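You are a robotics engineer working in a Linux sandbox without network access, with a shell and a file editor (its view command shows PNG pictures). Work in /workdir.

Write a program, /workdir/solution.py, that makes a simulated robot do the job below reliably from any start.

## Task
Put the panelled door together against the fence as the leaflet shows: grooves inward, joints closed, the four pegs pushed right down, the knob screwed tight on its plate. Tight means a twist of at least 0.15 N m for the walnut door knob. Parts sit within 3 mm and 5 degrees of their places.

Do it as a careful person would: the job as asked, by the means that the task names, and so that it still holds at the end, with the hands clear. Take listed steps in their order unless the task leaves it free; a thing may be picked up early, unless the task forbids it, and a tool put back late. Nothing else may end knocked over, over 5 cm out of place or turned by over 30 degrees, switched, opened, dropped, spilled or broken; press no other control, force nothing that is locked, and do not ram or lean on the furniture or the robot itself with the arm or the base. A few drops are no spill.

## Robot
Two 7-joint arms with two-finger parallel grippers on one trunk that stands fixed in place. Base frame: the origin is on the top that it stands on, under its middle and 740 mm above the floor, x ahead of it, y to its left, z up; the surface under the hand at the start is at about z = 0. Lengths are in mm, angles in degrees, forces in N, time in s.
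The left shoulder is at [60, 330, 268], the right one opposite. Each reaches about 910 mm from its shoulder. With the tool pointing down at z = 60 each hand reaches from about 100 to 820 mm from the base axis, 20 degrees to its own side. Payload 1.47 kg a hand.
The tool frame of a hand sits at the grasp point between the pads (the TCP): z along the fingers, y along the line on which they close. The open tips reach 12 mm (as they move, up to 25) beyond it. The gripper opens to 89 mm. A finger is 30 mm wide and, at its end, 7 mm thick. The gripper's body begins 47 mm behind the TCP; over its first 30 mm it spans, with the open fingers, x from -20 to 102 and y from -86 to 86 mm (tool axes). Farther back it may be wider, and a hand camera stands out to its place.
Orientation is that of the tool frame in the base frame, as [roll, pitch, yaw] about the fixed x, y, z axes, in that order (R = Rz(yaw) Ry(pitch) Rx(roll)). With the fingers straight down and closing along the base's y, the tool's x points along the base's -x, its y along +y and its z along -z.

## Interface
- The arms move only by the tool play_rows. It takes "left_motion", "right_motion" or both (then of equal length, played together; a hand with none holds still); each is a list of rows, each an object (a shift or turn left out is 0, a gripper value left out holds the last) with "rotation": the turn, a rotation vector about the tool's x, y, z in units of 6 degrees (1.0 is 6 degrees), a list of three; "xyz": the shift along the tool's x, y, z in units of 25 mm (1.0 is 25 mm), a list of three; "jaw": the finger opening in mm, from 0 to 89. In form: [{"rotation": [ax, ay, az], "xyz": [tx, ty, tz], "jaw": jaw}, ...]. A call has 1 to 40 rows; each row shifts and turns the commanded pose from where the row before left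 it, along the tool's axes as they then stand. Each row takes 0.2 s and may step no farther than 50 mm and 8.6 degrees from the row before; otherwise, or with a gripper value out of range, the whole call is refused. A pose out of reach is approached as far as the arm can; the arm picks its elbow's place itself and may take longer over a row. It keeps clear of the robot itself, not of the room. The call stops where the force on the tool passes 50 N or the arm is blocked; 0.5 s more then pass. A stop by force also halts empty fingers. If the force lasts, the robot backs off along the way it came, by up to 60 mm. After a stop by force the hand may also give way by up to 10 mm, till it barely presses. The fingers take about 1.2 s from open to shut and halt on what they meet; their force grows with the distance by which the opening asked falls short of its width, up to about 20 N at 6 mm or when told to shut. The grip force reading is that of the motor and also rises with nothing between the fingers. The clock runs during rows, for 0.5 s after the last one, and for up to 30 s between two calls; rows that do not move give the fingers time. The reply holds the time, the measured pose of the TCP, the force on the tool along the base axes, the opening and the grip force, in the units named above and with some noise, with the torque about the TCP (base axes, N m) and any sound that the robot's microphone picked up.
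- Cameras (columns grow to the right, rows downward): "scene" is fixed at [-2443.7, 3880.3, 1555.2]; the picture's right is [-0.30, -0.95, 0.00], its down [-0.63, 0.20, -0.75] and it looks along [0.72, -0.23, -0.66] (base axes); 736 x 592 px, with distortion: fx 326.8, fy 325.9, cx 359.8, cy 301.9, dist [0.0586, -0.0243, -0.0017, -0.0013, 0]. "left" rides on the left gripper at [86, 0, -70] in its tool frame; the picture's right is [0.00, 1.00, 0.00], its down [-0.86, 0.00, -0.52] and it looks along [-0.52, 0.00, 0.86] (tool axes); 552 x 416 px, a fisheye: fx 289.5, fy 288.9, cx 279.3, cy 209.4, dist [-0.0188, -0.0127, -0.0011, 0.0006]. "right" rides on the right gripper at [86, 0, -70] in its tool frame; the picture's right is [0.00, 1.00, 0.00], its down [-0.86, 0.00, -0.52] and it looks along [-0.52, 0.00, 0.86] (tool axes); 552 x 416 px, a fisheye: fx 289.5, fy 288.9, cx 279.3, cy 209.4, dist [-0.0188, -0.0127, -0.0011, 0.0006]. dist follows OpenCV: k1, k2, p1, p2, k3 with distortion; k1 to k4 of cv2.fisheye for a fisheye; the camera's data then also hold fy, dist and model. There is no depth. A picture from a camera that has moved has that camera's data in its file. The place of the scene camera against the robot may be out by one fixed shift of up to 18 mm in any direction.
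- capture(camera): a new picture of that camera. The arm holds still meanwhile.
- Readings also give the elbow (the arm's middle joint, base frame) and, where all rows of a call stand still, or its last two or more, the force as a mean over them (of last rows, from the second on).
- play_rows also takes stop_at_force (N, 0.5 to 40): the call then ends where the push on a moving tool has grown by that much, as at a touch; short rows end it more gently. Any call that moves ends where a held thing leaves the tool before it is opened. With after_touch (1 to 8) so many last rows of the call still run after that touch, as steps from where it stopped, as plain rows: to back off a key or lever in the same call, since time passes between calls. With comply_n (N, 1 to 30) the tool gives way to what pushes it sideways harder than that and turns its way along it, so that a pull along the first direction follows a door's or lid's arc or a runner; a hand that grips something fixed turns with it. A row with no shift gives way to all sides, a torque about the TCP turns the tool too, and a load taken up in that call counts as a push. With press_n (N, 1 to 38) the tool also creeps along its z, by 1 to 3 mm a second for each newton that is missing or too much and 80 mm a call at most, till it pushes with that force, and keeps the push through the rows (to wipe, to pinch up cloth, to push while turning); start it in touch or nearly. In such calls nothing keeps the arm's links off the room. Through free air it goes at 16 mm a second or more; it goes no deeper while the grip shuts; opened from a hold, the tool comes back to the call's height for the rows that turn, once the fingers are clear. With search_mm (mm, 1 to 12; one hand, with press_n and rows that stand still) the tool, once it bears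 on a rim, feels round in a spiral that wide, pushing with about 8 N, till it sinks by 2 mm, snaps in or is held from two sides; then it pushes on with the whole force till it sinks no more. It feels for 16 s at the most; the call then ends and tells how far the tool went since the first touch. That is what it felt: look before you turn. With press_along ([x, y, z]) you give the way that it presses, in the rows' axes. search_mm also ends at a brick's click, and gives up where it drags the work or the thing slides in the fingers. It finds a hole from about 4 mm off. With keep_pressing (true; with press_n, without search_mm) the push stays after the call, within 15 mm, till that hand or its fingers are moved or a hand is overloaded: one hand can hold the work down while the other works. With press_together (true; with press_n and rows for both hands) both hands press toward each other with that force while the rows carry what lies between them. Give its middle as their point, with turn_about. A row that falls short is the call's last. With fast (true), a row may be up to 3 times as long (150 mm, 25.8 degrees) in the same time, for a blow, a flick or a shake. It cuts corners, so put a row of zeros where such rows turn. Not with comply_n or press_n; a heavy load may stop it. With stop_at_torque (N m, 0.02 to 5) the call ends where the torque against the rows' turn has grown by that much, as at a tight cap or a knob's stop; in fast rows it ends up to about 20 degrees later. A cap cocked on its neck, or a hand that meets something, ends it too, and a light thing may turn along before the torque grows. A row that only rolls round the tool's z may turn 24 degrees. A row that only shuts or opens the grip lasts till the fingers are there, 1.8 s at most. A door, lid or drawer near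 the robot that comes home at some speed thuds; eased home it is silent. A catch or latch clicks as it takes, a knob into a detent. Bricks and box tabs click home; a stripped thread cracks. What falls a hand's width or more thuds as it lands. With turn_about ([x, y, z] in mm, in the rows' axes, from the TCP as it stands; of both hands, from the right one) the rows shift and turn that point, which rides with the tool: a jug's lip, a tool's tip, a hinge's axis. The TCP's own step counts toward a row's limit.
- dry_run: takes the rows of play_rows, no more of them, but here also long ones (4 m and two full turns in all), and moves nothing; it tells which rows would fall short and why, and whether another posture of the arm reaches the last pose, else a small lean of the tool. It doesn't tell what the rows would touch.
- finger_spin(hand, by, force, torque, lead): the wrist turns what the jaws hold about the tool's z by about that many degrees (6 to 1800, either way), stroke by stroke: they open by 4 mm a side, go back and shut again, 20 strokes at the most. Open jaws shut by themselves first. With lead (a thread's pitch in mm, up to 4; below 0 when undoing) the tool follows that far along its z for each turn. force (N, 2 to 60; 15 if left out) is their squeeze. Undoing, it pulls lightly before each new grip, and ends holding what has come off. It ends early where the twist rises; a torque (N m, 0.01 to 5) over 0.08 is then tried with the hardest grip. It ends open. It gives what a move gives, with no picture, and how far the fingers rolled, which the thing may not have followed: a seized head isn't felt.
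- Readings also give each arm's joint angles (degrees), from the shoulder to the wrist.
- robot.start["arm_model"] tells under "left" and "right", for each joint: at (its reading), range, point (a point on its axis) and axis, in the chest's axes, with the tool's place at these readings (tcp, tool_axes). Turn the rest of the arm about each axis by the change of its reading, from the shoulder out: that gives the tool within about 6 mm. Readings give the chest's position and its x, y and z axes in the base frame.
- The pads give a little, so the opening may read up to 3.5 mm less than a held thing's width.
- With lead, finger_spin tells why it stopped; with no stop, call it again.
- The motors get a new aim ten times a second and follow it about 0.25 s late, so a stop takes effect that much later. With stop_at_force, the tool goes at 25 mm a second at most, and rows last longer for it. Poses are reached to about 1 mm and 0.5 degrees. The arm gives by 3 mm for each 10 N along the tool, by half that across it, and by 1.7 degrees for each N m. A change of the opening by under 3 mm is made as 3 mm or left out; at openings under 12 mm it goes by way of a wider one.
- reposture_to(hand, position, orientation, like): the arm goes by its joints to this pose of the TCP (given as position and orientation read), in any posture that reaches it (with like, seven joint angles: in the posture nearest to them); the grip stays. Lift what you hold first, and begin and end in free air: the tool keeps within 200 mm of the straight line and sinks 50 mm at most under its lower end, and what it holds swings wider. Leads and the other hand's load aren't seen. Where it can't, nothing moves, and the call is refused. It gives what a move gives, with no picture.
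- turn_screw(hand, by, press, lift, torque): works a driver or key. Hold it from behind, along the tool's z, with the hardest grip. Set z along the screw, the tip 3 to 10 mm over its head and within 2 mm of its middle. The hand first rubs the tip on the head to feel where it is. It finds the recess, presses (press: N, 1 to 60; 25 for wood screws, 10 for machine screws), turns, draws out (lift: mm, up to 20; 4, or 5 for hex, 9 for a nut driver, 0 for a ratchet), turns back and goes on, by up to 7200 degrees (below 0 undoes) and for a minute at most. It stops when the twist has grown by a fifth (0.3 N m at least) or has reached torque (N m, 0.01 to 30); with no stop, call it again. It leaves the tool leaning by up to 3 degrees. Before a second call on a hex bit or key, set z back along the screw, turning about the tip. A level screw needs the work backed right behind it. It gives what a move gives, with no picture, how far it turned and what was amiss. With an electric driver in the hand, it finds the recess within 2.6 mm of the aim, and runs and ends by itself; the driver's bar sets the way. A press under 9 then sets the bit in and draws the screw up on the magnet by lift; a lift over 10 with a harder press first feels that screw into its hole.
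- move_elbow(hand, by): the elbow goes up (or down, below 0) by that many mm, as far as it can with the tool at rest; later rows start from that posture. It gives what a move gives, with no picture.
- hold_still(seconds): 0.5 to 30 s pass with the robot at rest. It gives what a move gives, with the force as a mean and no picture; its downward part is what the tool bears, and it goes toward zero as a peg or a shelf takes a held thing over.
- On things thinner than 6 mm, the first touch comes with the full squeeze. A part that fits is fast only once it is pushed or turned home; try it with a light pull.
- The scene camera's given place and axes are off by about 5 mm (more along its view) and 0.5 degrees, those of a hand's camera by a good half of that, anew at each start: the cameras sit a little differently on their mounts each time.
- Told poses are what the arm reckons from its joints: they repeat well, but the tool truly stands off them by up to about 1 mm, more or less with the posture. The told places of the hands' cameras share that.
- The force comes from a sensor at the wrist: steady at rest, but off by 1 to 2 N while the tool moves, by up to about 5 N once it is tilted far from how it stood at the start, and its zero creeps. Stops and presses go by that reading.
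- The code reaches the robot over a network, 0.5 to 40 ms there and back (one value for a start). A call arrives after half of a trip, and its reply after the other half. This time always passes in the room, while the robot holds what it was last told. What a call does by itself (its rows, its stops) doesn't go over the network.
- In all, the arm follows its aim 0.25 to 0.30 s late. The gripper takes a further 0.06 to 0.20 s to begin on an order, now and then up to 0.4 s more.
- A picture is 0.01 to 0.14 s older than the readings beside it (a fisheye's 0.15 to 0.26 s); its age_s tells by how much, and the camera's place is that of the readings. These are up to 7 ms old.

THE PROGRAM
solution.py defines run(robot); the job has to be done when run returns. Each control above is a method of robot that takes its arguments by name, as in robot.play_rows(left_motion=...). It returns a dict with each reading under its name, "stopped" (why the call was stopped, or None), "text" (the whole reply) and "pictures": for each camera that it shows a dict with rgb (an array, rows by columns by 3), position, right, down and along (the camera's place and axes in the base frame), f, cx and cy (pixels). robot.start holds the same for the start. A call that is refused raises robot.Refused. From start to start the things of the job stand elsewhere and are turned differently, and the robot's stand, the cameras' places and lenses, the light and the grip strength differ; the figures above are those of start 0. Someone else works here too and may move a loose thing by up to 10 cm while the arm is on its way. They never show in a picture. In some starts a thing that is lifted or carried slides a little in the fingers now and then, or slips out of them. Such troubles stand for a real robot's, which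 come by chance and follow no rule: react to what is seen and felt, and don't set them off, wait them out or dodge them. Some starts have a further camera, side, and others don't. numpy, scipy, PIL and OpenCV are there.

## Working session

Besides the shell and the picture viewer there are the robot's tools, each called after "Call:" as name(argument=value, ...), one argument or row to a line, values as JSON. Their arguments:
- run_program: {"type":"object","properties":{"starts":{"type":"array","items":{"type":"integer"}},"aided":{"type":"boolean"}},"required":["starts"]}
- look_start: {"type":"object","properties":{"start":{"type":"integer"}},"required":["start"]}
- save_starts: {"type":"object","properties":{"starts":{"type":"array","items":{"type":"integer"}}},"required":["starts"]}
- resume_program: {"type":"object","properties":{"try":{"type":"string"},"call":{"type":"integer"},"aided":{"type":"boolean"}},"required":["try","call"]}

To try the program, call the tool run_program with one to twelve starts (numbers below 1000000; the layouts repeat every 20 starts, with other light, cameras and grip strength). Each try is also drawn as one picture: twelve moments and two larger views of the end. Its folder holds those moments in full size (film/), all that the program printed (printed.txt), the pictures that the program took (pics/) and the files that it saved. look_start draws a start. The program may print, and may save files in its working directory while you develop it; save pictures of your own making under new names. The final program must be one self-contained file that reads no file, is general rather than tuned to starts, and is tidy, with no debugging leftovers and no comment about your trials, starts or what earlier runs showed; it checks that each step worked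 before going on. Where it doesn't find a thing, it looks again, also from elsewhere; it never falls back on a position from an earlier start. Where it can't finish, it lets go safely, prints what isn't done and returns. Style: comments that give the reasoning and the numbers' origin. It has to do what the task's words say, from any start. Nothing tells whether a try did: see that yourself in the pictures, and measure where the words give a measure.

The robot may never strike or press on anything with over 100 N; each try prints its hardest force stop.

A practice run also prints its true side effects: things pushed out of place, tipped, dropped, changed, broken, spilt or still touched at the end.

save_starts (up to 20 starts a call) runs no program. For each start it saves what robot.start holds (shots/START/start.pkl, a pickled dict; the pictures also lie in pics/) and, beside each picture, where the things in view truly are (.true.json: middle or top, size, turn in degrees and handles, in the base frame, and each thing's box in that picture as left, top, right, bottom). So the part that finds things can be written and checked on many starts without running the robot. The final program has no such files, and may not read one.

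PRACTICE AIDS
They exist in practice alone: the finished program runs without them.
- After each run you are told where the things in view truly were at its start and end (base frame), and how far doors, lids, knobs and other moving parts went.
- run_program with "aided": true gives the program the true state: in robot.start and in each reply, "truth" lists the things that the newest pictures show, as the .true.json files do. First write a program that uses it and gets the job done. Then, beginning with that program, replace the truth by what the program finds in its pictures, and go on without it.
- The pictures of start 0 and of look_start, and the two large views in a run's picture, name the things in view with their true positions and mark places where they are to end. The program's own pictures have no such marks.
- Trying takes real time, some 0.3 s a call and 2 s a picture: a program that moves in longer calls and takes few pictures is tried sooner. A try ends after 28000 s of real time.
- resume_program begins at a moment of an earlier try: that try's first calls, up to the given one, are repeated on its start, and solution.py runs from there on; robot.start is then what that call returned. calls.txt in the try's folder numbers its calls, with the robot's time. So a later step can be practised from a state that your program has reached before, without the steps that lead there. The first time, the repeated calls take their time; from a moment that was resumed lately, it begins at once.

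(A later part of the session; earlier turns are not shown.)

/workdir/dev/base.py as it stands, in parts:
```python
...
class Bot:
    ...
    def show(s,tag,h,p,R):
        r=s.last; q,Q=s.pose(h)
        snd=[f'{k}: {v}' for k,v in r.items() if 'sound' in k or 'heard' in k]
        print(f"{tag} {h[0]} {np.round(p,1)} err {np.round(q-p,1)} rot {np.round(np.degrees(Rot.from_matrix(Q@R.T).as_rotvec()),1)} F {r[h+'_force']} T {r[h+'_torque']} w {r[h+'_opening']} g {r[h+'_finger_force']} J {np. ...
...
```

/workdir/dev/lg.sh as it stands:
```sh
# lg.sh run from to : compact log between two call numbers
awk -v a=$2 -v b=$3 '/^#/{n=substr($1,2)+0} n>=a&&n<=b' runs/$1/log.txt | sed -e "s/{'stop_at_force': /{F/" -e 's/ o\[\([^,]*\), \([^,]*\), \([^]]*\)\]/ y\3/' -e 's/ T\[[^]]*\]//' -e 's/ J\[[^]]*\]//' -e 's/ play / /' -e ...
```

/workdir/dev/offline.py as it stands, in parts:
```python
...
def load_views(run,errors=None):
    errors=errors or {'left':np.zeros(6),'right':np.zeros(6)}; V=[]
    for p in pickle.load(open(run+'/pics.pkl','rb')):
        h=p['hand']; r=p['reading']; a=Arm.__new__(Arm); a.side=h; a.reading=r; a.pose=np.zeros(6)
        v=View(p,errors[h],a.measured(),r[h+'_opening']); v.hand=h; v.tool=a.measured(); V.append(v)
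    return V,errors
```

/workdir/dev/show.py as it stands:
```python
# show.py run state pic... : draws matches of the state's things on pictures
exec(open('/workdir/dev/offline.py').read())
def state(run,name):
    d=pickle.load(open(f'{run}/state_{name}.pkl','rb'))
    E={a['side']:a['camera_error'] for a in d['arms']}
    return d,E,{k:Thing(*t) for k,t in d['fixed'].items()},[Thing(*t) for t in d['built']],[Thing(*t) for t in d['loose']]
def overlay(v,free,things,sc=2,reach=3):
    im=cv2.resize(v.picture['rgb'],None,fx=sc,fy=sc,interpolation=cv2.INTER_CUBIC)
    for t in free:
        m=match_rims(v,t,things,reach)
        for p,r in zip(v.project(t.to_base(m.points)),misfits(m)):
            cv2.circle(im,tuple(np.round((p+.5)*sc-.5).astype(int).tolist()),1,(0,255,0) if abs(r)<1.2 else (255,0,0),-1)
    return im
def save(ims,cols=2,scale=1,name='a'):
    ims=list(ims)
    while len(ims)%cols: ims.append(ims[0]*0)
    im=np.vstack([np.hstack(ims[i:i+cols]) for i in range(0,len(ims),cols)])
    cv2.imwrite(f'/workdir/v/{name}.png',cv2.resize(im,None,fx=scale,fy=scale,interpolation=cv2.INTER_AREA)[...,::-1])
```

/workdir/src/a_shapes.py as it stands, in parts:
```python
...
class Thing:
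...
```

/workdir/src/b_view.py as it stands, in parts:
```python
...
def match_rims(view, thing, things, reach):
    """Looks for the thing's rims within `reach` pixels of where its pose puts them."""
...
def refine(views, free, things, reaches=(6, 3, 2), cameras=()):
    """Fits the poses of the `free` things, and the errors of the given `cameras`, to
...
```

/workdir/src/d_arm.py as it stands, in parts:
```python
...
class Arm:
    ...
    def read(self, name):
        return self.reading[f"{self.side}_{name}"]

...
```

Call:
resume_program(
  try="runs/009_start0",
  call=129,
  aided=true,
)

```text
start 0: the program ran to its end; ended at 390 s after 74 calls; force stops 0; side effects: none; picture: runs/010_start0/film.png
truly, at the start (base frame, mm): hinge stile middle [349.0, 282.0, 9.0], turned -10.0 degrees; knob stile middle [137.0, 156.0, 14.0], turned -160.0 degrees; end rail middle [183.0, 472.0, 9.0], turned -140.0 degrees; narrow rail middle [490.0, -368.0, 9.0], turned 108.0 degrees; end rail middle [575.0, 480.0, 9.0], turned 53.0 degrees; narrow rail middle [376.0, 63.0, 9.0], turned 4.0 degrees; maple panel middle [184.0, -112.0, 9.0], turned 27.0 degrees; maple panel middle [192.0, -272.0, 9.0], turned -144.0 degrees; maple panel middle [341.0, -458.0, 9.0], turned -18.0 degrees; walnut peg middle [408.0, 437.0, 23.0], turned -90.0 degrees; walnut peg middle [452.0, 437.0, 23.0], turned -90.0 degrees; walnut peg middle [408.0, 393.0, 23.0], turned -90.0 degrees; walnut peg middle [452.0, 393.0, 23.0], turned -90.0 degrees; brass knob plate middle [375.0, -360.0, 12.0], turned -90.0 degrees; walnut door knob middle [288.0, -202.0, 14.0], turned -89.0 degrees; door leaflet middle [583.0, 0.0, 133.0], turned -90.0 degrees
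truly, at the end (base frame, mm): hinge stile middle [422.0, 40.0, 9.0], turned 90.0 degrees; knob stile middle [351.0, 280.0, 14.0], turned 0.0 degrees; end rail middle [183.0, 472.0, 9.0], turned -140.0 degrees; end rail middle [350.0, 153.0, 9.0], turned -180.0 degrees; narrow rail middle [380.0, -170.0, 9.0], turned 0.0 degrees; maple panel middle [350.0, 112.0, 9.0], turned 0.0 degrees; maple panel middle [192.0, -272.0, 9.0], turned -144.0 degrees; maple panel middle [341.0, -458.0, 9.0], turned -18.0 degrees; walnut peg middle [408.0, 437.0, 23.0], turned -90.0 degrees; walnut peg middle [452.0, 437.0, 23.0], turned -90.0 degrees; walnut peg middle [408.0, 393.0, 23.0], turned -90.0 degrees; walnut peg middle [452.0, 393.0, 23.0], turned -90.0 degrees; walnut door knob middle [288.0, -202.0, 14.0], turned -89.0 degrees; door leaflet middle [583.0, 0.0, 133.0], turned -90.0 degrees
RETRY 24 the panel is not where it was
RETRY 48 the panel is not where it was
RETRY 74 the panel is not where it was
^^^^^^
  File "solution.py", line 1273, in <genexpr>
    if all(self.advance(number, part) for _ in range(5)):
           ~~~~~~~~~~~~^^^^^^^^^^^^^^
  File "solution.py", line 1245, in advance
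    dx, dy, turn = self.inspect(number, part)
                   ~~~~~~~~~~~~^^^^^^^^^^^^^^
  File "solution.py", line 1209, in inspect
    self.measure(arm, part, [thing for thing in self.built if thing is not part])
    ~~~~~~~~~~~~^^^^^^^^^^^^^^^^^^^^^^^^^^^^^^^^^^^^^^^^^^^^^^^^^^^^^^^^^^^^^^^^^
  File "solution.py", line 1409, in g
    r=f(self,*a,**k)
  File "solution.py", line 895, in measure
    raise Retry(f"the {thing.kind} is not where it was")
<run_path>.Retry: the panel is not where it was

real 174.50854206085205
```

```bash
cd /workdir; bash dev/lg.sh 010_start0 10 25 x; cat > /tmp/a.py <<'E'
exec(open('/workdir/dev/show.py').read())
d,E,F,B,L=state('runs/009_start0',2); V,_=load_views('runs/010_start0',E)
v=[v for v in V if v.picture['n']==24][0]
t=Thing('panel',[350.3,112,0]); T=[*F.values(),*B,t]
print(refine([v],[t]+B,T,(7,3,2)),t.pose); m=match_rims(v,t,T,2); print(m.sought.sum(),len(m.sought),m.endwise.sum(),len(m.endwise))
save([overlay(v,[t]+B,T,3)[:1000,200:1300]],1)
E
python3 /tmp/a.py
```

```text
#10 cap right -> pic 1
< panel[336.6 87.2 -0. ]
#11 r t264.8 p[361.6,87.2,94.8] y0.0 F[0.7,0.0,-0.1] w60.0 g0.0 
#12 cap right -> pic 2
< panel[336.5 87.3 0. ]
 off 2 panel [-14.12 -24.49 -0.02] built [[-0.5,0.0,0.0],[-0.4,0.3,0.0]]
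> slide 2 panel[336.5 87.3 0. ] ..
> seize panel[336.5 87.3 0. ] G(right,-0.0,180) Hold(width=55,tips=2.5,offsets=(0,18,-18,35,-35))
#13 r t266.6 p[336.3,87.5,72.0] y0.0 F[0.9,0.2,-0.3] w65.2 g0.2 
#14 r {F8.0} t269.3 p[336.3,87.3,24.1] y0.0 F[0.5,0.0,0.0] w65.2 g0.1 
#15 r t271.2 p[336.3,87.3,24.4] y0.0 F[0.6,0.1,0.3] w54.8 g19.3 
#16 r {F10.0} t273.6 p[350.5,87.5,24.6] y0.0 F[0.4,0.4,-0.2] w54.8 g19.7 
#17 r t274.5 p[350.5,87.5,24.5] y0.0 F[0.5,0.1,-0.2] w62.0 g0.0 
#18 r t275.9 p[350.8,87.4,71.2] y0.0 F[0.7,0.1,-0.4] w62.0 g0.1 
> push [350.67 59.91 90.03] 24.348034541250023 10 50
#19 r t279.5 p[350.7,41.2,72.8] y89.8 F[0.6,0.1,-0.1] w50.0 g0.0 
#20 r {F8.0} t282.0 p[350.4,41.0,26.4] y89.8 F[0.9,0.2,0.0] w50.0 g0.0 
#21 r {F10.0} t286.8 p[350.4,69.2,25.8] y89.8 F[0.7,0.0,0.0] w50.0 g0.0 
#22 r t288.7 p[350.7,40.9,72.8] y90.3 F[0.7,0.1,0.2] w50.0 g0.0 
#23 r t292.4 p[371.1,111.3,95.7] y0.0 F[1.0,0.3,0.0] w60.0 g0.1 
#24 cap right -> pic 3
RETRY the panel is not where it was
> survey
#25 r t294.9 p[387.9,-242.2,94.5] y14.9 F[1.1,0.1,-0.1] w60.0 g0.1 
[np.float64(0.5), np.float64(0.9661016949152542), np.float64(1.0)] [350.08 111.16  -0.35]
3 53 3 53
```

View /workdir/v/a.png

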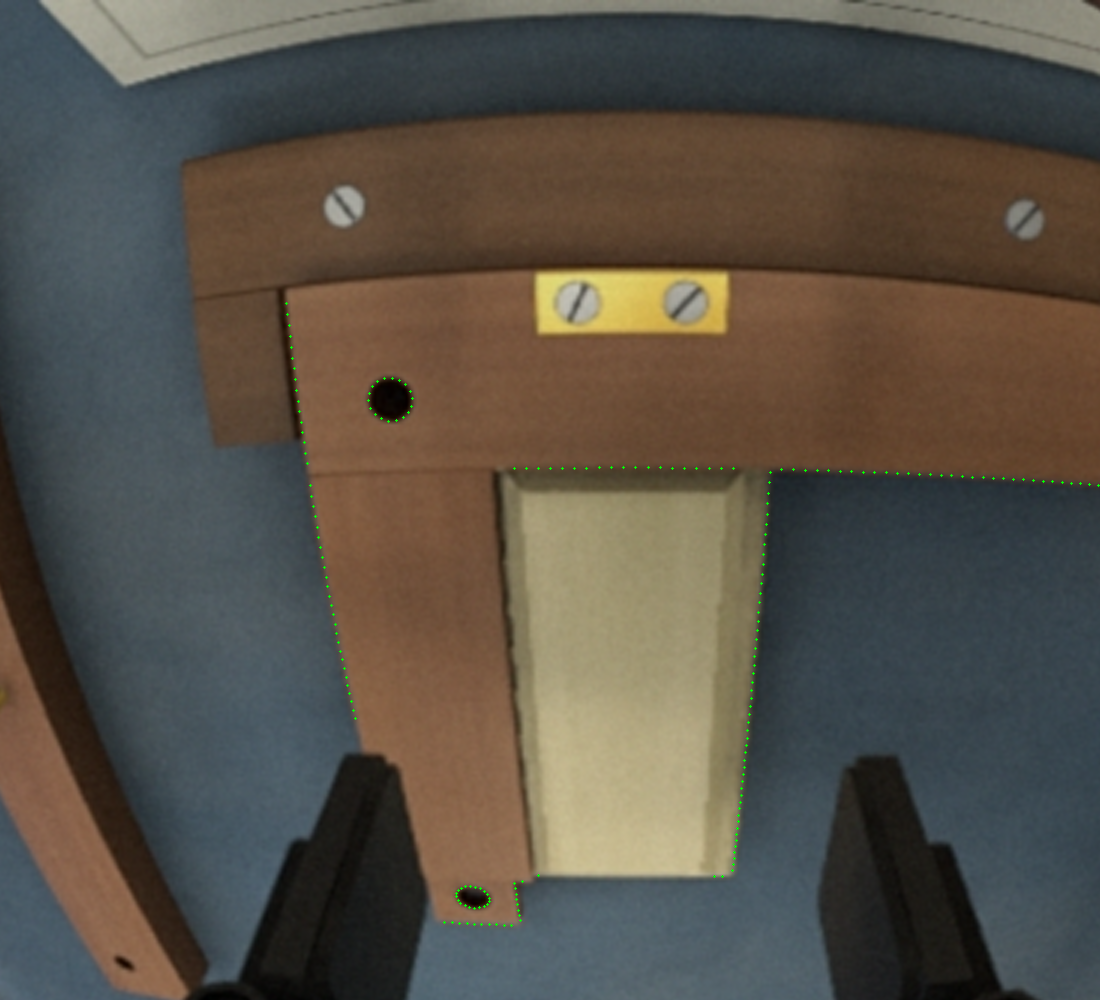

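```bash
cd /workdir; ls; ls src dev runs; wc -l src/*.py dev/*.py; cat src/a_shapes.py
```

```text
dev
pics
plot_layouts.py
runs
shots
solution.py
src
start0
v
dev:
base.py
cam.py
e1.py
e2.py
e3.py
e4.py
e5.py
ed.py
fit0.py
harness.py
kin.py
lg.sh
log.py
m1.py
mk.py
offline.py
show.py

runs:
002_start2
003_start0
004_start0
005_start0
006_start0
007_start0
007_start17
007_start3
007_start6
008_start0
009_start0
010_start0

src:
a_shapes.py
b_view.py
c_table.py
d_arm.py
e_bench.py
f_handling.py
g_door.py
  253 src/a_shapes.py
  178 src/b_view.py
  121 src/c_table.py
  124 src/d_arm.py
  222 src/e_bench.py
  221 src/f_handling.py
  240 src/g_door.py
   67 dev/base.py
   15 dev/cam.py
   17 dev/e1.py
   36 dev/e2.py
   34 dev/e3.py
   30 dev/e4.py
   24 dev/e5.py
    8 dev/ed.py
  121 dev/fit0.py
   29 dev/harness.py
   29 dev/kin.py
   24 dev/log.py
   21 dev/m1.py
    8 dev/mk.py
   22 dev/offline.py
   18 dev/show.py
 1862 total
"""Puts the panelled door together against the fence, in the leaflet's order.

The hand cameras survey the table and are calibrated on its fixed things. Each
part is laid down just short of its place, measured again, and slid home on
the table, which keeps tongues and grooves level with each other. The right arm
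does the joinery; the left one hands over what lies beyond the right one's reach.

Units are mm, degrees and N. A thing's pose is [x, y, yaw] in the base frame.
"""
import itertools
import math
from collections import namedtuple

import cv2
import numpy as np
from scipy.spatial.transform import Rotation


class Retry(Exception):
    """The table is not as expected: look it over again and repeat the step."""


class GiveUp(Exception):
    """The job cannot be finished."""


def wrap(angle, period=360.0):
    return (angle + period / 2) % period - period / 2


def turn_z(yaw):
    c, s = math.cos(math.radians(yaw)), math.sin(math.radians(yaw))
    return np.array([[c, -s, 0.0], [s, c, 0.0], [0.0, 0.0, 1.0]])


def compose(frame, local):
    """The pose that `local` has when it is given in the axes of `frame`."""
    x, y, _ = turn_z(frame[2]) @ [local[0], local[1], 0.0]
    return np.array([frame[0] + x, frame[1] + y, frame[2] + local[2]])


def relative(frame, pose):
    """The inverse of compose: `pose` in the axes of `frame`."""
    x, y, _ = turn_z(-frame[2]) @ [pose[0] - frame[0], pose[1] - frame[1], 0.0]
    return np.array([x, y, wrap(pose[2] - frame[2])])


def unit(vectors):
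    return vectors / np.maximum(np.linalg.norm(vectors, axis=-1, keepdims=True), 1e-9)


def apart(a, b):
    return math.hypot(a[0] - b[0], a[1] - b[1])


def lattice(*axes):
    return np.stack(np.meshgrid(*axes, indexing="ij"), -1).reshape(-1, len(axes)).astype(float)


def spaced(low, high, step):
    return np.linspace(low, high, int(math.ceil((high - low) / step)) + 1)


# --------------------------------------------------------------------------
# The things, as boxes and upright cylinders. Sizes were measured by fitting
# these shapes to close pictures. x runs along a part, +y toward its groove.
# --------------------------------------------------------------------------

# Median colours of lit top faces; side faces are about half as bright.
COLOURS = {"table": (75, 88, 97), "cherry": (140, 95, 67), "fence": (109, 77, 54),
           "maple": (198, 176, 131), "beech": (160, 127, 83), "brass": (140, 110, 48),
           "walnut": (72, 53, 41), "hole": (35, 25, 22), "steel": (125, 125, 125),
           "paper": (185, 180, 165)}
STUFF = {name: i for i, name in enumerate(COLOURS)}
PALETTE = np.array(list(COLOURS.values()), float)

# `edged` says that the rim of the solid's top face is sharp enough to measure.
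Solid = namedtuple("Solid", "stuff round low high edged")


def box(stuff, length, width, z0, z1, x=0.0, y=0.0, edged=True):
    return Solid(STUFF[stuff], False, np.array([x - length / 2, y - width / 2, z0]),
                 np.array([x + length / 2, y + width / 2, z1]), edged)


def disc(stuff, diameter, z0, z1, x=0.0, y=0.0, edged=True):
    return box(stuff, diameter, diameter, z0, z1, x, y, edged)._replace(round=True)


def mark(stuff, diameter, z, x=0.0, y=0.0):
    return disc(stuff, diameter, z - 0.01, z + 0.01, x, y)


THICK = 18.0
PEG_HOLES = [(-113.0, 4.0), (113.0, 4.0)]
PEG_SEATS = [(x, y) for x in (-22.0, 22.0) for y in (-22.0, 22.0)]
STILE = [box("cherry", 262, 36, 0, THICK)] + [mark("hole", 8.2, THICK, *at) for at in PEG_HOLES]
SHAPES = {
    # The fence's origin is the middle of its inner face; +x points into it.
    "fence": [box("fence", 27, 304, 0, 14, x=13.5)]
    + [box("fence", 30, 18, 0, 14, x=-15, y=y) for y in (-143, 143)]
    + [mark("steel", 7.5, 14, 13.5, y) for y in (-120, 0, 120)],
    "peg block": [box("beech", 72, 72, 0, 16), mark("steel", 7.5, 16)],
    "plate stand": [box("beech", 36, 36, 0, 4), disc("beech", 5, 4, 16, edged=False)],
    # The leaflet is a tent, 193 deep and 265 high, given as a stair that encloses it.
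    "leaflet": [box("paper", 193 * (1 - z / 265), 420, z, z + 16.6, edged=False)
                for z in np.arange(0, 265, 16.6)],
    "hinge stile": STILE,
    "knob stile": STILE + [disc("brass", 6, THICK, 28.5, edged=False)],
    "end rail": [box("cherry", 108, 36, 0, THICK), box("cherry", 159, 24, 6, 12)]
    + [mark("hole", 9, 12, x) for x in (-68, 68)],
    "narrow rail": [box("cherry", 108, 26, 0, THICK), box("cherry", 117, 14, 6, 11.5, edged=False)],
    "panel": [box("maple", 116.4, 54.6, 6.5, 11.5), box("maple", 104, 42, 0, THICK, edged=False)],
    "plate": [disc("brass", 26, 0, 4)],
    "knob": [disc("walnut", 28, 17, 22), disc("walnut", 20, 0, 27, edged=False)],
    # The room that the door and the fingers need while it is put together, in the fence's axes.
    "site": [box("table", 250, 335, 0, THICK, x=-125, y=-12.5, edged=False)],
    "peg": [disc("walnut", 8, 0, 38, edged=False)],
}


def rim_points(solids):
    """Points along the measurable rims, about 2 mm apart, and their tangents."""
    points, tangents = [], []
    for solid in solids:
        if not solid.edged:
            continue
        middle, half = (solid.low + solid.high) / 2, (solid.high - solid.low) / 2
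        middle[2] = solid.high[2]
        if solid.round:
            for a in np.linspace(0, 2 * math.pi, int(4.5 * half[0]), endpoint=False):
                points.append(middle + half[0] * np.array([math.cos(a), math.sin(a), 0]))
                tangents.append([-math.sin(a), math.cos(a), 0])
            continue
        for along, side in itertools.product((0, 1), (-1, 1)):
            for s in spaced(2.5 - half[along], half[along] - 2.5, 2.2):
                point = middle.copy()
                point[along] += s
                point[1 - along] += side * half[1 - along]
                points.append(point)
                tangents.append(np.eye(3)[along])
    return np.reshape(points, (-1, 3)), np.reshape(tangents, (-1, 3))


RIMS = {kind: rim_points(solids) for kind, solids in SHAPES.items()}
UNDERSIDES = {kind: np.vstack([lattice(spaced(s.low[0], s.high[0], 5), spaced(s.low[1], s.high[1], 5), s.low[2:])
                               for s in solids]) for kind, solids in SHAPES.items()}


class Thing:
    def __init__(self, kind, pose, z=0.0):
        self.kind, self.pose, self.z = kind, np.array(pose, float), z
        self.solids, self.underside = SHAPES[kind], UNDERSIDES[kind]
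        self.groove_known = kind != "end rail"
        self.radius = float(np.hypot(*np.abs(self.underside[:, :2]).max(0)))

    @property
    def origin(self):
        return np.array([self.pose[0], self.pose[1], self.z])

    def to_base(self, points):
        return np.asarray(points, float) @ turn_z(self.pose[2]).T + self.origin

    def at(self, pose, z=0.0):
        return Thing(self.kind, pose, z)

    def heights(self, points, margin=0.0):
        """The height of the thing, grown sideways by `margin`, over points of the table."""
        local = (points[..., :2] - self.pose[:2]) @ turn_z(self.pose[2])[:2, :2]
        heights = np.zeros(points.shape[:-1])
        for solid in self.solids:
            half = (solid.high - solid.low)[:2] / 2
            off = np.abs(local - solid.low[:2] - half)
            outside = (np.linalg.norm(off, axis=-1) - half[0] if solid.round
                       else np.linalg.norm(np.maximum(off - half, 0), axis=-1))
            heights = np.maximum(heights, (outside <= margin) * (self.z + solid.high[2]))
        return heights


def cast(things, eye, rays):
    """What each ray meets first: (multiple of the ray, stuff, whether a top face)."""
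    depth = eye[2] / np.maximum(-rays[:, 2], 1e-9)
    stuff, top = np.zeros(len(rays), int), np.ones(len(rays), bool)
    for thing in things:
        axes = turn_z(thing.pose[2])
        start, way = (eye - thing.origin) @ axes, rays @ axes + 1e-9
        for solid in thing.solids:
            a, b = (solid.low - start) / way, (solid.high - start) / way
            enter, leave = np.minimum(a, b), np.maximum(a, b)
            if solid.round:
                centre = ((solid.low + solid.high) / 2 - start)[:2]
                radius, flat = (solid.high[0] - solid.low[0]) / 2, (way[:, :2] ** 2).sum(1)
                middle = way[:, :2] @ centre / flat
                square = middle ** 2 - (centre @ centre - radius ** 2) / flat
                half = np.where(square > 0, np.sqrt(np.abs(square)), -1.0)
                enter[:, :2], leave[:, :2] = (middle - half)[:, None], (middle + half)[:, None]
            t = enter.max(1)
            hit = (t > 0) & (t < leave.min(1)) & (t < depth)
            depth[hit], stuff[hit], top[hit] = t[hit], solid.stuff, enter[hit].argmax(1) == 2
    return depth, stuff, top


# --------------------------------------------------------------------------
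# The hand. Its pose is [x, y, z, yaw, tilt about x, tilt about y]: at yaw 0 it
# points down, closes along y and has its camera on the robot's side.
# --------------------------------------------------------------------------

OPEN = 89.0
CAMERA_MOUNT = np.array([86.0, 0.0, -70.0])


def hand_pose(flat, z, tilt=(0.0, 0.0)):
    return np.array([flat[0], flat[1], z, flat[2], tilt[0], tilt[1]], float)


def hand_axes(pose):
    upright = turn_z(pose[3]) * [-1.0, 1.0, -1.0]
    if not (pose[4] or pose[5]):
        return upright
    return Rotation.from_rotvec([pose[4], pose[5], 0.0], degrees=True).as_matrix() @ upright


def tip_depth(opening):
    """How far the fingertips reach past the TCP. They swing on 55 mm links;
    touching the table gave 12.3 mm when open and 25.2 mm at an opening of 19."""
    return 25.2 - 55 + math.sqrt(55 ** 2 - (opening / 2 - 9.5) ** 2)


def hand_points(opening):
    """The hand's underside in the tool's axes, from the gripper's given sizes."""
    tip, inner = tip_depth(opening), opening / 2
    half = np.vstack([
        lattice(spaced(-15, 15, 4), [inner, inner + 3.5, inner + 7], [tip]),  # fingertip
        lattice(spaced(-15, 15, 4), [inner + 9.5], [tip - 8]),  # the finger thickens upward,
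        lattice(spaced(-15, 15, 4), [inner + 12], [tip - 15]),  # by a third of a mm for each mm
        lattice(spaced(-15, 15, 6), spaced(inner, inner + 42, 6), [tip - 33]),  # its links
        lattice(spaced(-40, 108, 10), spaced(0, 45, 10), [-47])])  # body and camera
    return np.vstack([half, half * [1, -1, 1]])


def raised(pose, by):
    return pose + [0, 0, by, 0, 0, 0]


def between(poses, step=8.0):
    """Poses along straight legs, so that no point of the hand moves over `step` mm."""
    path = [poses[0]]
    for a, b in zip(poses, poses[1:]):
        length = np.linalg.norm((b - a)[:3]) + 2 * np.linalg.norm((b - a)[3:])
        path += list(np.linspace(a, b, math.ceil(length / step) + 1)[1:])
    return path
```

```bash
cd /workdir; cat src/b_view.py src/c_table.py
```

```text
# --------------------------------------------------------------------------
# Seeing
# --------------------------------------------------------------------------

def tint(rgb):
    """Colours in terms where distance tells materials apart: two ratios, and
    brightness at a low weight, because light and shade change it."""
    red, green, blue = np.moveaxis(np.log(np.asarray(rgb, np.float32) + 4), -1, 0)
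    return np.stack([red - green, green - blue, 0.25 * green], -1)


class View:
    """One fisheye picture. `error` is its camera's mounting error (three shifts
    and three turns in the camera's axes), shared by all views of that camera."""

    def __init__(self, picture, error, tool, opening):
        self.picture, self.error, self.f = picture, error, picture["f"]
        self.told_eye = np.array(picture["position"], float)
        self.rise = np.zeros(1)  # the arm truly stands up to 1 mm off, anew in each posture
        self.told_axes = Rotation.from_matrix([picture[k] for k in ("right", "down", "along")]).as_matrix()
        rgb, hidden = picture["rgb"].astype(np.float32), self.hidden(tool, opening)
        # The table is the bluest large thing in view, and serves as the grey card.
        some = cv2.blur(rgb, (5, 5))[~hidden][::7]
        some = some[some[:, 1] > 0.5 * np.median(some[:, 1])]
        blueness = np.log((some[:, 2] + 4) / (some[:, 0] + 4))
        table = np.median(some[blueness > np.percentile(blueness, 92) - 0.15], axis=0)
        self.rgb = rgb * (PALETTE[STUFF["table"]] / table).astype(np.float32)
        self.tints = tint(cv2.GaussianBlur(self.rgb, (0, 0), 0.7))
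        self.rgb[hidden] = self.tints[hidden] = np.nan

    @property
    def eye(self):
        return self.told_eye + self.error[:3] @ self.told_axes + [0, 0, self.rise[0]]

    @property
    def axes(self):
        return Rotation.from_rotvec(self.error[3:], degrees=True).as_matrix() @ self.told_axes

    def project(self, points):
        x, y, z = np.moveaxis((points - self.eye) @ self.axes.T, -1, 0)
        r = np.hypot(x, y)
        angle = np.minimum(np.arctan2(r, z), 1.5)
        scale = angle * np.polyval([*self.picture["dist"][::-1], 1.0], angle ** 2) / np.maximum(r, 1e-9)
        return np.stack([self.picture["cx"] + self.f * x * scale,
                         self.picture["cy"] + self.picture["fy"] * y * scale], -1)

    def hidden(self, tool, opening):
        """Pixels that show the gripper or lie outside the image circle."""
        rows, columns = np.indices(self.picture["rgb"].shape[:2])
        radius = np.hypot(columns - self.picture["cx"], rows - self.picture["cy"])
        mask = ((radius > 0.94 * self.f) | (rows > self.picture["cy"] + 0.5 * self.f)).astype(np.uint8)
        slack = 1.0 if self.error.any() else 4.5  # for the mounting error while it is unknown
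        tip, inner = tip_depth(opening), opening / 2 - slack
        finger = ((-15 - slack, 15 + slack), (inner, inner + 11 + 2 * slack), (tip - 40, tip + slack))
        links = ((-18, 16 + slack), (inner - 3, inner + 42), (-55, tip - 33 + slack))
        for (xs, ys, zs), side in itertools.product((finger, links), (-1, 1)):
            corners = (lattice(xs, ys, zs) * [1, side, 1]) @ hand_axes(tool).T + tool[:3]
            cv2.fillConvexPoly(mask, cv2.convexHull(self.project(corners).round().astype(np.int32)), 1)
        return mask > 0

    def sample(self, image, points):
        """An image's values at points of the base frame; NaN where it has none."""
        if not points.size:
            return np.zeros(points.shape[:-1] + image.shape[2:])
        pixels = self.project(points).astype(np.float32)
        found = cv2.remap(image, pixels if pixels.ndim == 3 else pixels[None], None,
                          cv2.INTER_LINEAR, borderValue=(np.nan,) * 3)
        return found.reshape(points.shape[:-1] + image.shape[2:])

    def colours(self, points):
        return self.sample(self.rgb, points)

    def likeness(self, stuff, points):
        """From 0 to 1, how much the points look like that stuff; NaN where unseen."""
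        off = self.tints - tint(PALETTE[stuff])
        if stuff == STUFF["table"]:
            # Its stains are up to 0.1 warmer than its median, white things 0.25 and more.
            blue = np.clip((0.21 - off[..., 0] - off[..., 1]) / 0.1, 0, 1)
            return self.sample(blue * (np.abs(off[..., 2] + 0.08) < 0.2), points)
        return self.sample(np.exp(-(np.linalg.norm(off, axis=-1) / 0.22) ** 4), points)


# `points` are in the thing's axes. Each was seen in a plane through the eye, whose
# normal (camera axes) is scaled to give distances in pixels. `endwise` marks those
# that fix the thing along its length; `sought` is the same for all that should show.
Match = namedtuple("Match", "view thing points normals endwise sought")


def match_rims(view, thing, things, reach):
    """Looks for the thing's rims within `reach` pixels of where its pose puts them."""
    local, tangents = RIMS[thing.kind]
    inside = np.isfinite(view.colours(thing.to_base(local))[:, 0])
    endwise = np.abs(tangents[inside, 1]) > 0.7
    local, tangents = local[inside], tangents[inside] @ turn_z(thing.pose[2]).T
    rays = thing.to_base(local) - view.eye
    pixel = np.linalg.norm(rays, axis=1, keepdims=True) / view.f
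    across = unit(np.cross(rays, tangents)) * pixel

    # Predict the colours on both sides of each point, and keep the clean steps.
    near = [t for t in things if apart(t.pose, thing.pose) < t.radius + thing.radius + 30]
    shades = []
    for offset in (-3, -0.3, 0.3, 3):
        _, stuff, top = cast(near, view.eye, rays + offset * across)
        shades.append(PALETTE[stuff] * np.where(top, 1.0, 0.5)[:, None])
    # Shadows on the blue table change red least. Walnut and steel need red less blue.
    mix = np.where(np.abs(shades[2] - shades[1])[:, :1] > 28, [1.0, 0.0, 0.0], [1.0, 0.0, -1.0])
    before, low, high, after = (np.array(shades) * mix).sum(-1)
    step = high - low
    clean = (np.abs(step) > np.maximum(25, 2 * np.maximum(np.abs(before - low), np.abs(after - high))))
    clean &= cast(near, view.eye, rays)[0] > 1 - 0.4 / (pixel[:, 0] * view.f)
    local, endwise, tangents, rays, pixel, across = (
        values[clean] for values in (local, endwise, tangents, rays, pixel, across))
    if not len(local):
        return Match(view, thing, local, local, endwise, endwise)

    # The steepest rise along each profile, to a fraction of a pixel by a parabola.
    offsets = np.arange(-reach - 2, reach + 2.1, 0.5)
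    line = view.eye + rays[:, None] + across[:, None] * offsets[:, None]
    profile = sum(view.colours(line + (k * tangents * pixel)[:, None]) for k in (-1, 0, 1)) / 3
    signal = (profile * (mix * np.sign(step)[:, None])[clean, None]).sum(-1)
    whole, count = np.isfinite(signal).all(1), len(offsets) - 8
    rise = np.nan_to_num(sum(signal[:, 4 + k:4 + k + count] - signal[:, 4 - k:4 - k + count] for k in (1, 2, 3)) / 3)
    peak = rise.argmax(1)
    at = np.clip(peak, 1, count - 2)
    left, middle, right = (rise[np.arange(len(at)), at + k] for k in (-1, 0, 1))
    shift = offsets[at + 4] + 0.25 * (left - right) / np.minimum(left - 2 * middle + right, -1e-6)
    found = whole & (peak == at) & (middle > 7)
    normals = unit(np.cross(rays + across * shift[:, None], tangents)) @ view.axes.T / pixel
    return Match(view, thing, local[found], normals[found], endwise[found], endwise[whole])


def misfits(match):
    """The distance in pixels of each matched point from where it was seen."""
    view = match.view
    return (((match.thing.to_base(match.points) - view.eye) @ view.axes.T) * match.normals).sum(1)


def refine(views, free, things, reaches=(6, 3, 2), cameras=()):
    """Fits the poses of the `free` things, and the errors of the given `cameras`, to
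    the rims in the views. Returns for each thing the share of its rims that agree:
    of its sides or of its ends, whichever is less."""
    unknowns = [thing.pose for thing in free] + list(cameras) + [view.rise for view in views]
    first = dict(zip(map(id, unknowns), np.cumsum([0] + [len(u) for u in unknowns])))
    # Weak pulls keep what the pictures leave open: poses stay, and camera errors are
    # about 3 mm and 0.3 degrees. A point's misfit counts as one pixel. Only long things
    # should tell a view's height, so that is pulled harder than its spread suggests.
    spreads = [4.0] * 3 * len(free) + [3.0, 3.0, 3.0, 0.3, 0.3, 0.3] * len(cameras) + [0.15] * len(views)
    pull, expected = np.array(spreads) ** -2, np.concatenate(unknowns)
    expected[3 * len(free):] = 0
    for reach in reaches:
        matches = [match_rims(view, thing, things, reach) for view in views for thing in free]
        for tolerance in (reach / 2, reach / 3, reach / 3):
            normal, gradient = np.diag(pull), pull * (np.concatenate(unknowns) - expected)
            for match in matches:
                view, pose = match.view, match.thing.pose
                points, normals = match.thing.to_base(match.points), match.normals @ view.axes
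                turning = np.radians(np.cross(points - match.thing.origin, normals)[:, 2:])
                slopes = [normals[:, :2], turning, -normals[:, 2:]]
                columns = [first[id(pose)] + np.arange(3), [first[id(view.rise)]]]
                if id(view.error) in first:
                    slopes += [-match.normals, np.radians(np.cross((points - view.eye) @ view.axes.T, match.normals))]
                    columns.append(first[id(view.error)] + np.arange(6))
                slopes, columns, off = np.hstack(slopes), np.concatenate(columns), misfits(match)
                weighted = slopes.T / (1 + (off / tolerance) ** 2)
                normal[np.ix_(columns, columns)] += weighted @ slopes
                gradient[columns] += weighted @ off
            change = np.linalg.solve(normal, gradient)
            for unknown in unknowns:
                unknown -= change[first[id(unknown)]:][:len(unknown)]
    shares = []
    for thing in free:
        own = [match for match in matches if match.thing is thing]
        agree = np.concatenate([match.endwise[np.abs(misfits(match)) < 1.5] for match in own])
        sought = np.concatenate([match.sought for match in own])
        shares.append(min((agree == end).sum() / max((sought == end).sum(), 6) for end in (False, True)))
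    return shares


# --------------------------------------------------------------------------
# The table as a map of 2 mm cells, as far as the arms reach
# --------------------------------------------------------------------------

CELL = 2.0
GRID = np.stack(np.meshgrid(np.arange(-120, 800, CELL), np.arange(-960, 860, CELL), indexing="ij"), -1)
TALL = 999.0  # the height given to what no camera saw past


def window(pose, radius):
    low = np.maximum((pose[:2] - radius - GRID[0, 0]) / CELL, 0).astype(int)
    high = np.maximum((pose[:2] + radius - GRID[0, 0]) / CELL + 2, 0).astype(int)
    return slice(low[0], high[0]), slice(low[1], high[1])


def height_map(things, margin):
    heights = np.zeros(GRID.shape[:2], np.float32)
    for thing in things:
        cells = window(thing.pose, thing.radius + margin)
        heights[cells] = np.maximum(heights[cells], thing.heights(GRID[cells], margin))
    return heights


def blob(radius):
    size = 2 * round(radius / CELL) + 1
    return cv2.getStructuringElement(cv2.MORPH_ELLIPSE, (size, size))


class Survey:
    """Finds things by their outlines in a set of views, laid over each other."""

    def __init__(self, views):
        self.views, self.bare = views, {}

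    @staticmethod
    def plane(z):
        return np.dstack([GRID, np.full(GRID.shape[:2], z)]).astype(np.float32)

    def see_through(self, z):
        """Where some camera sees the bare table through the plane at height z."""
        if z not in self.bare:
            each = [view.likeness(STUFF["table"], self.plane(z)) for view in self.views]
            self.bare[z] = np.nan_to_num(each).max(0).astype(np.float32)
        return self.bare[z]

    def evidence(self, solid):
        """From -1 (empty) to 1 (filled by the solid's stuff) at the height of its top."""
        plane, total, weights = self.plane(solid.high[2]), 0.0, 1e-6
        for view in self.views:
            likeness = view.likeness(solid.stuff, plane)
            weight = np.isfinite(likeness) * unit(view.eye - plane)[..., 2] ** 6  # steep views count most
            total, weights = total + weight * np.nan_to_num(likeness), weights + weight
        empty = self.see_through(solid.high[2])
        return ((1 - empty) * total / weights - empty).astype(np.float32)

    @staticmethod
    def outline(kind, yaw):
        """A filter that gives 2 on evidence with just that shape and empty room round it."""
        thing = Thing(kind, [0.0, 0.0, yaw])
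        steps = np.arange(-round(thing.radius / CELL) - 6, round(thing.radius / CELL) + 7) * CELL
        inside = (thing.heights(lattice(steps, steps)) > 0).reshape(len(steps), -1).astype(np.uint8)
        ring = cv2.dilate(inside, blob(10)) - cv2.dilate(inside, blob(2))
        return (inside / inside.sum() - ring / ring.sum()).astype(np.float32)

    def find(self, kind, count, known, yaws=range(0, 180, 3)):
        """Up to `count` things of that kind, away from the `known` ones. True ones
        score 1.3 to 1.9, one kind in the outline of another under 1."""
        found = []
        if count:
            evidence = self.evidence(SHAPES[kind][0])
            evidence[height_map(known, 3) > 0] = -0.3
            scores, best_yaws = self.scores(kind, evidence, yaws)
        while len(found) < count and scores.max() > 1.0:
            cell = np.unravel_index(scores.argmax(), scores.shape)
            found.append(Thing(kind, [*GRID[cell], best_yaws[cell]]))
            scores[height_map(found[-1:], 10) > 0] = -2
        return found

    def find_leaflet(self, fence):
        """It stands behind the fence, and is known by the table that it hides."""
        scores, yaws = self.scores("leaflet", 1 - 2 * self.see_through(0), fence.pose[2] + np.arange(-12, 13))
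        scores[np.linalg.norm(GRID - compose(fence.pose, [100, 0, 0])[:2], axis=-1) > 220] = -2
        cell = np.unravel_index(scores.argmax(), scores.shape)
        return [Thing("leaflet", [*GRID[cell], yaws[cell]])] if scores[cell] > 0.6 else []

    def scores(self, kind, evidence, yaws):
        best, best_yaws = np.full(evidence.shape, -2.0, np.float32), np.zeros(evidence.shape)
        for yaw in yaws:
            score = cv2.filter2D(evidence, -1, self.outline(kind, yaw), borderType=cv2.BORDER_CONSTANT)
            best_yaws[score > best] = yaw
            best = np.maximum(best, score)
        return best, best_yaws

    def clutter(self, known):
        """How high whatever else there is may stand: walls, the arms' bases, a mug."""
        heights = np.full(GRID.shape[:2], TALL, np.float32)
        for z in (160, 100, 50, 0):
            heights[self.see_through(z) > 0.5] = z
        heights[height_map(known, 14) > 0] = 0
        return cv2.morphologyEx(heights, cv2.MORPH_OPEN, blob(8))


class Room:
    """Tells where a hand or a thing has `margin` mm to spare on all sides."""

    def __init__(self, clutter, things, margin):
        self.heights = np.maximum(cv2.dilate(clutter, blob(margin + 4)), height_map(things, margin))

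    def free(self, points):
        cells = np.clip((points[..., :2] - GRID[0, 0]) / CELL + 0.5, 0, np.array(GRID.shape[:2]) - 1).astype(int)
        heights = self.heights[cells[..., 0], cells[..., 1]]
        return not np.any((heights > 0) & (points[..., 2] < heights + 1))

    def takes(self, thing):
        return self.free(thing.to_base(thing.underside))

    def passes(self, points, poses):
        """Whether points, given in the tool's axes, are free at all these poses of the hand."""
        return all(self.free(points @ hand_axes(pose).T + pose[:3]) for pose in poses)
```

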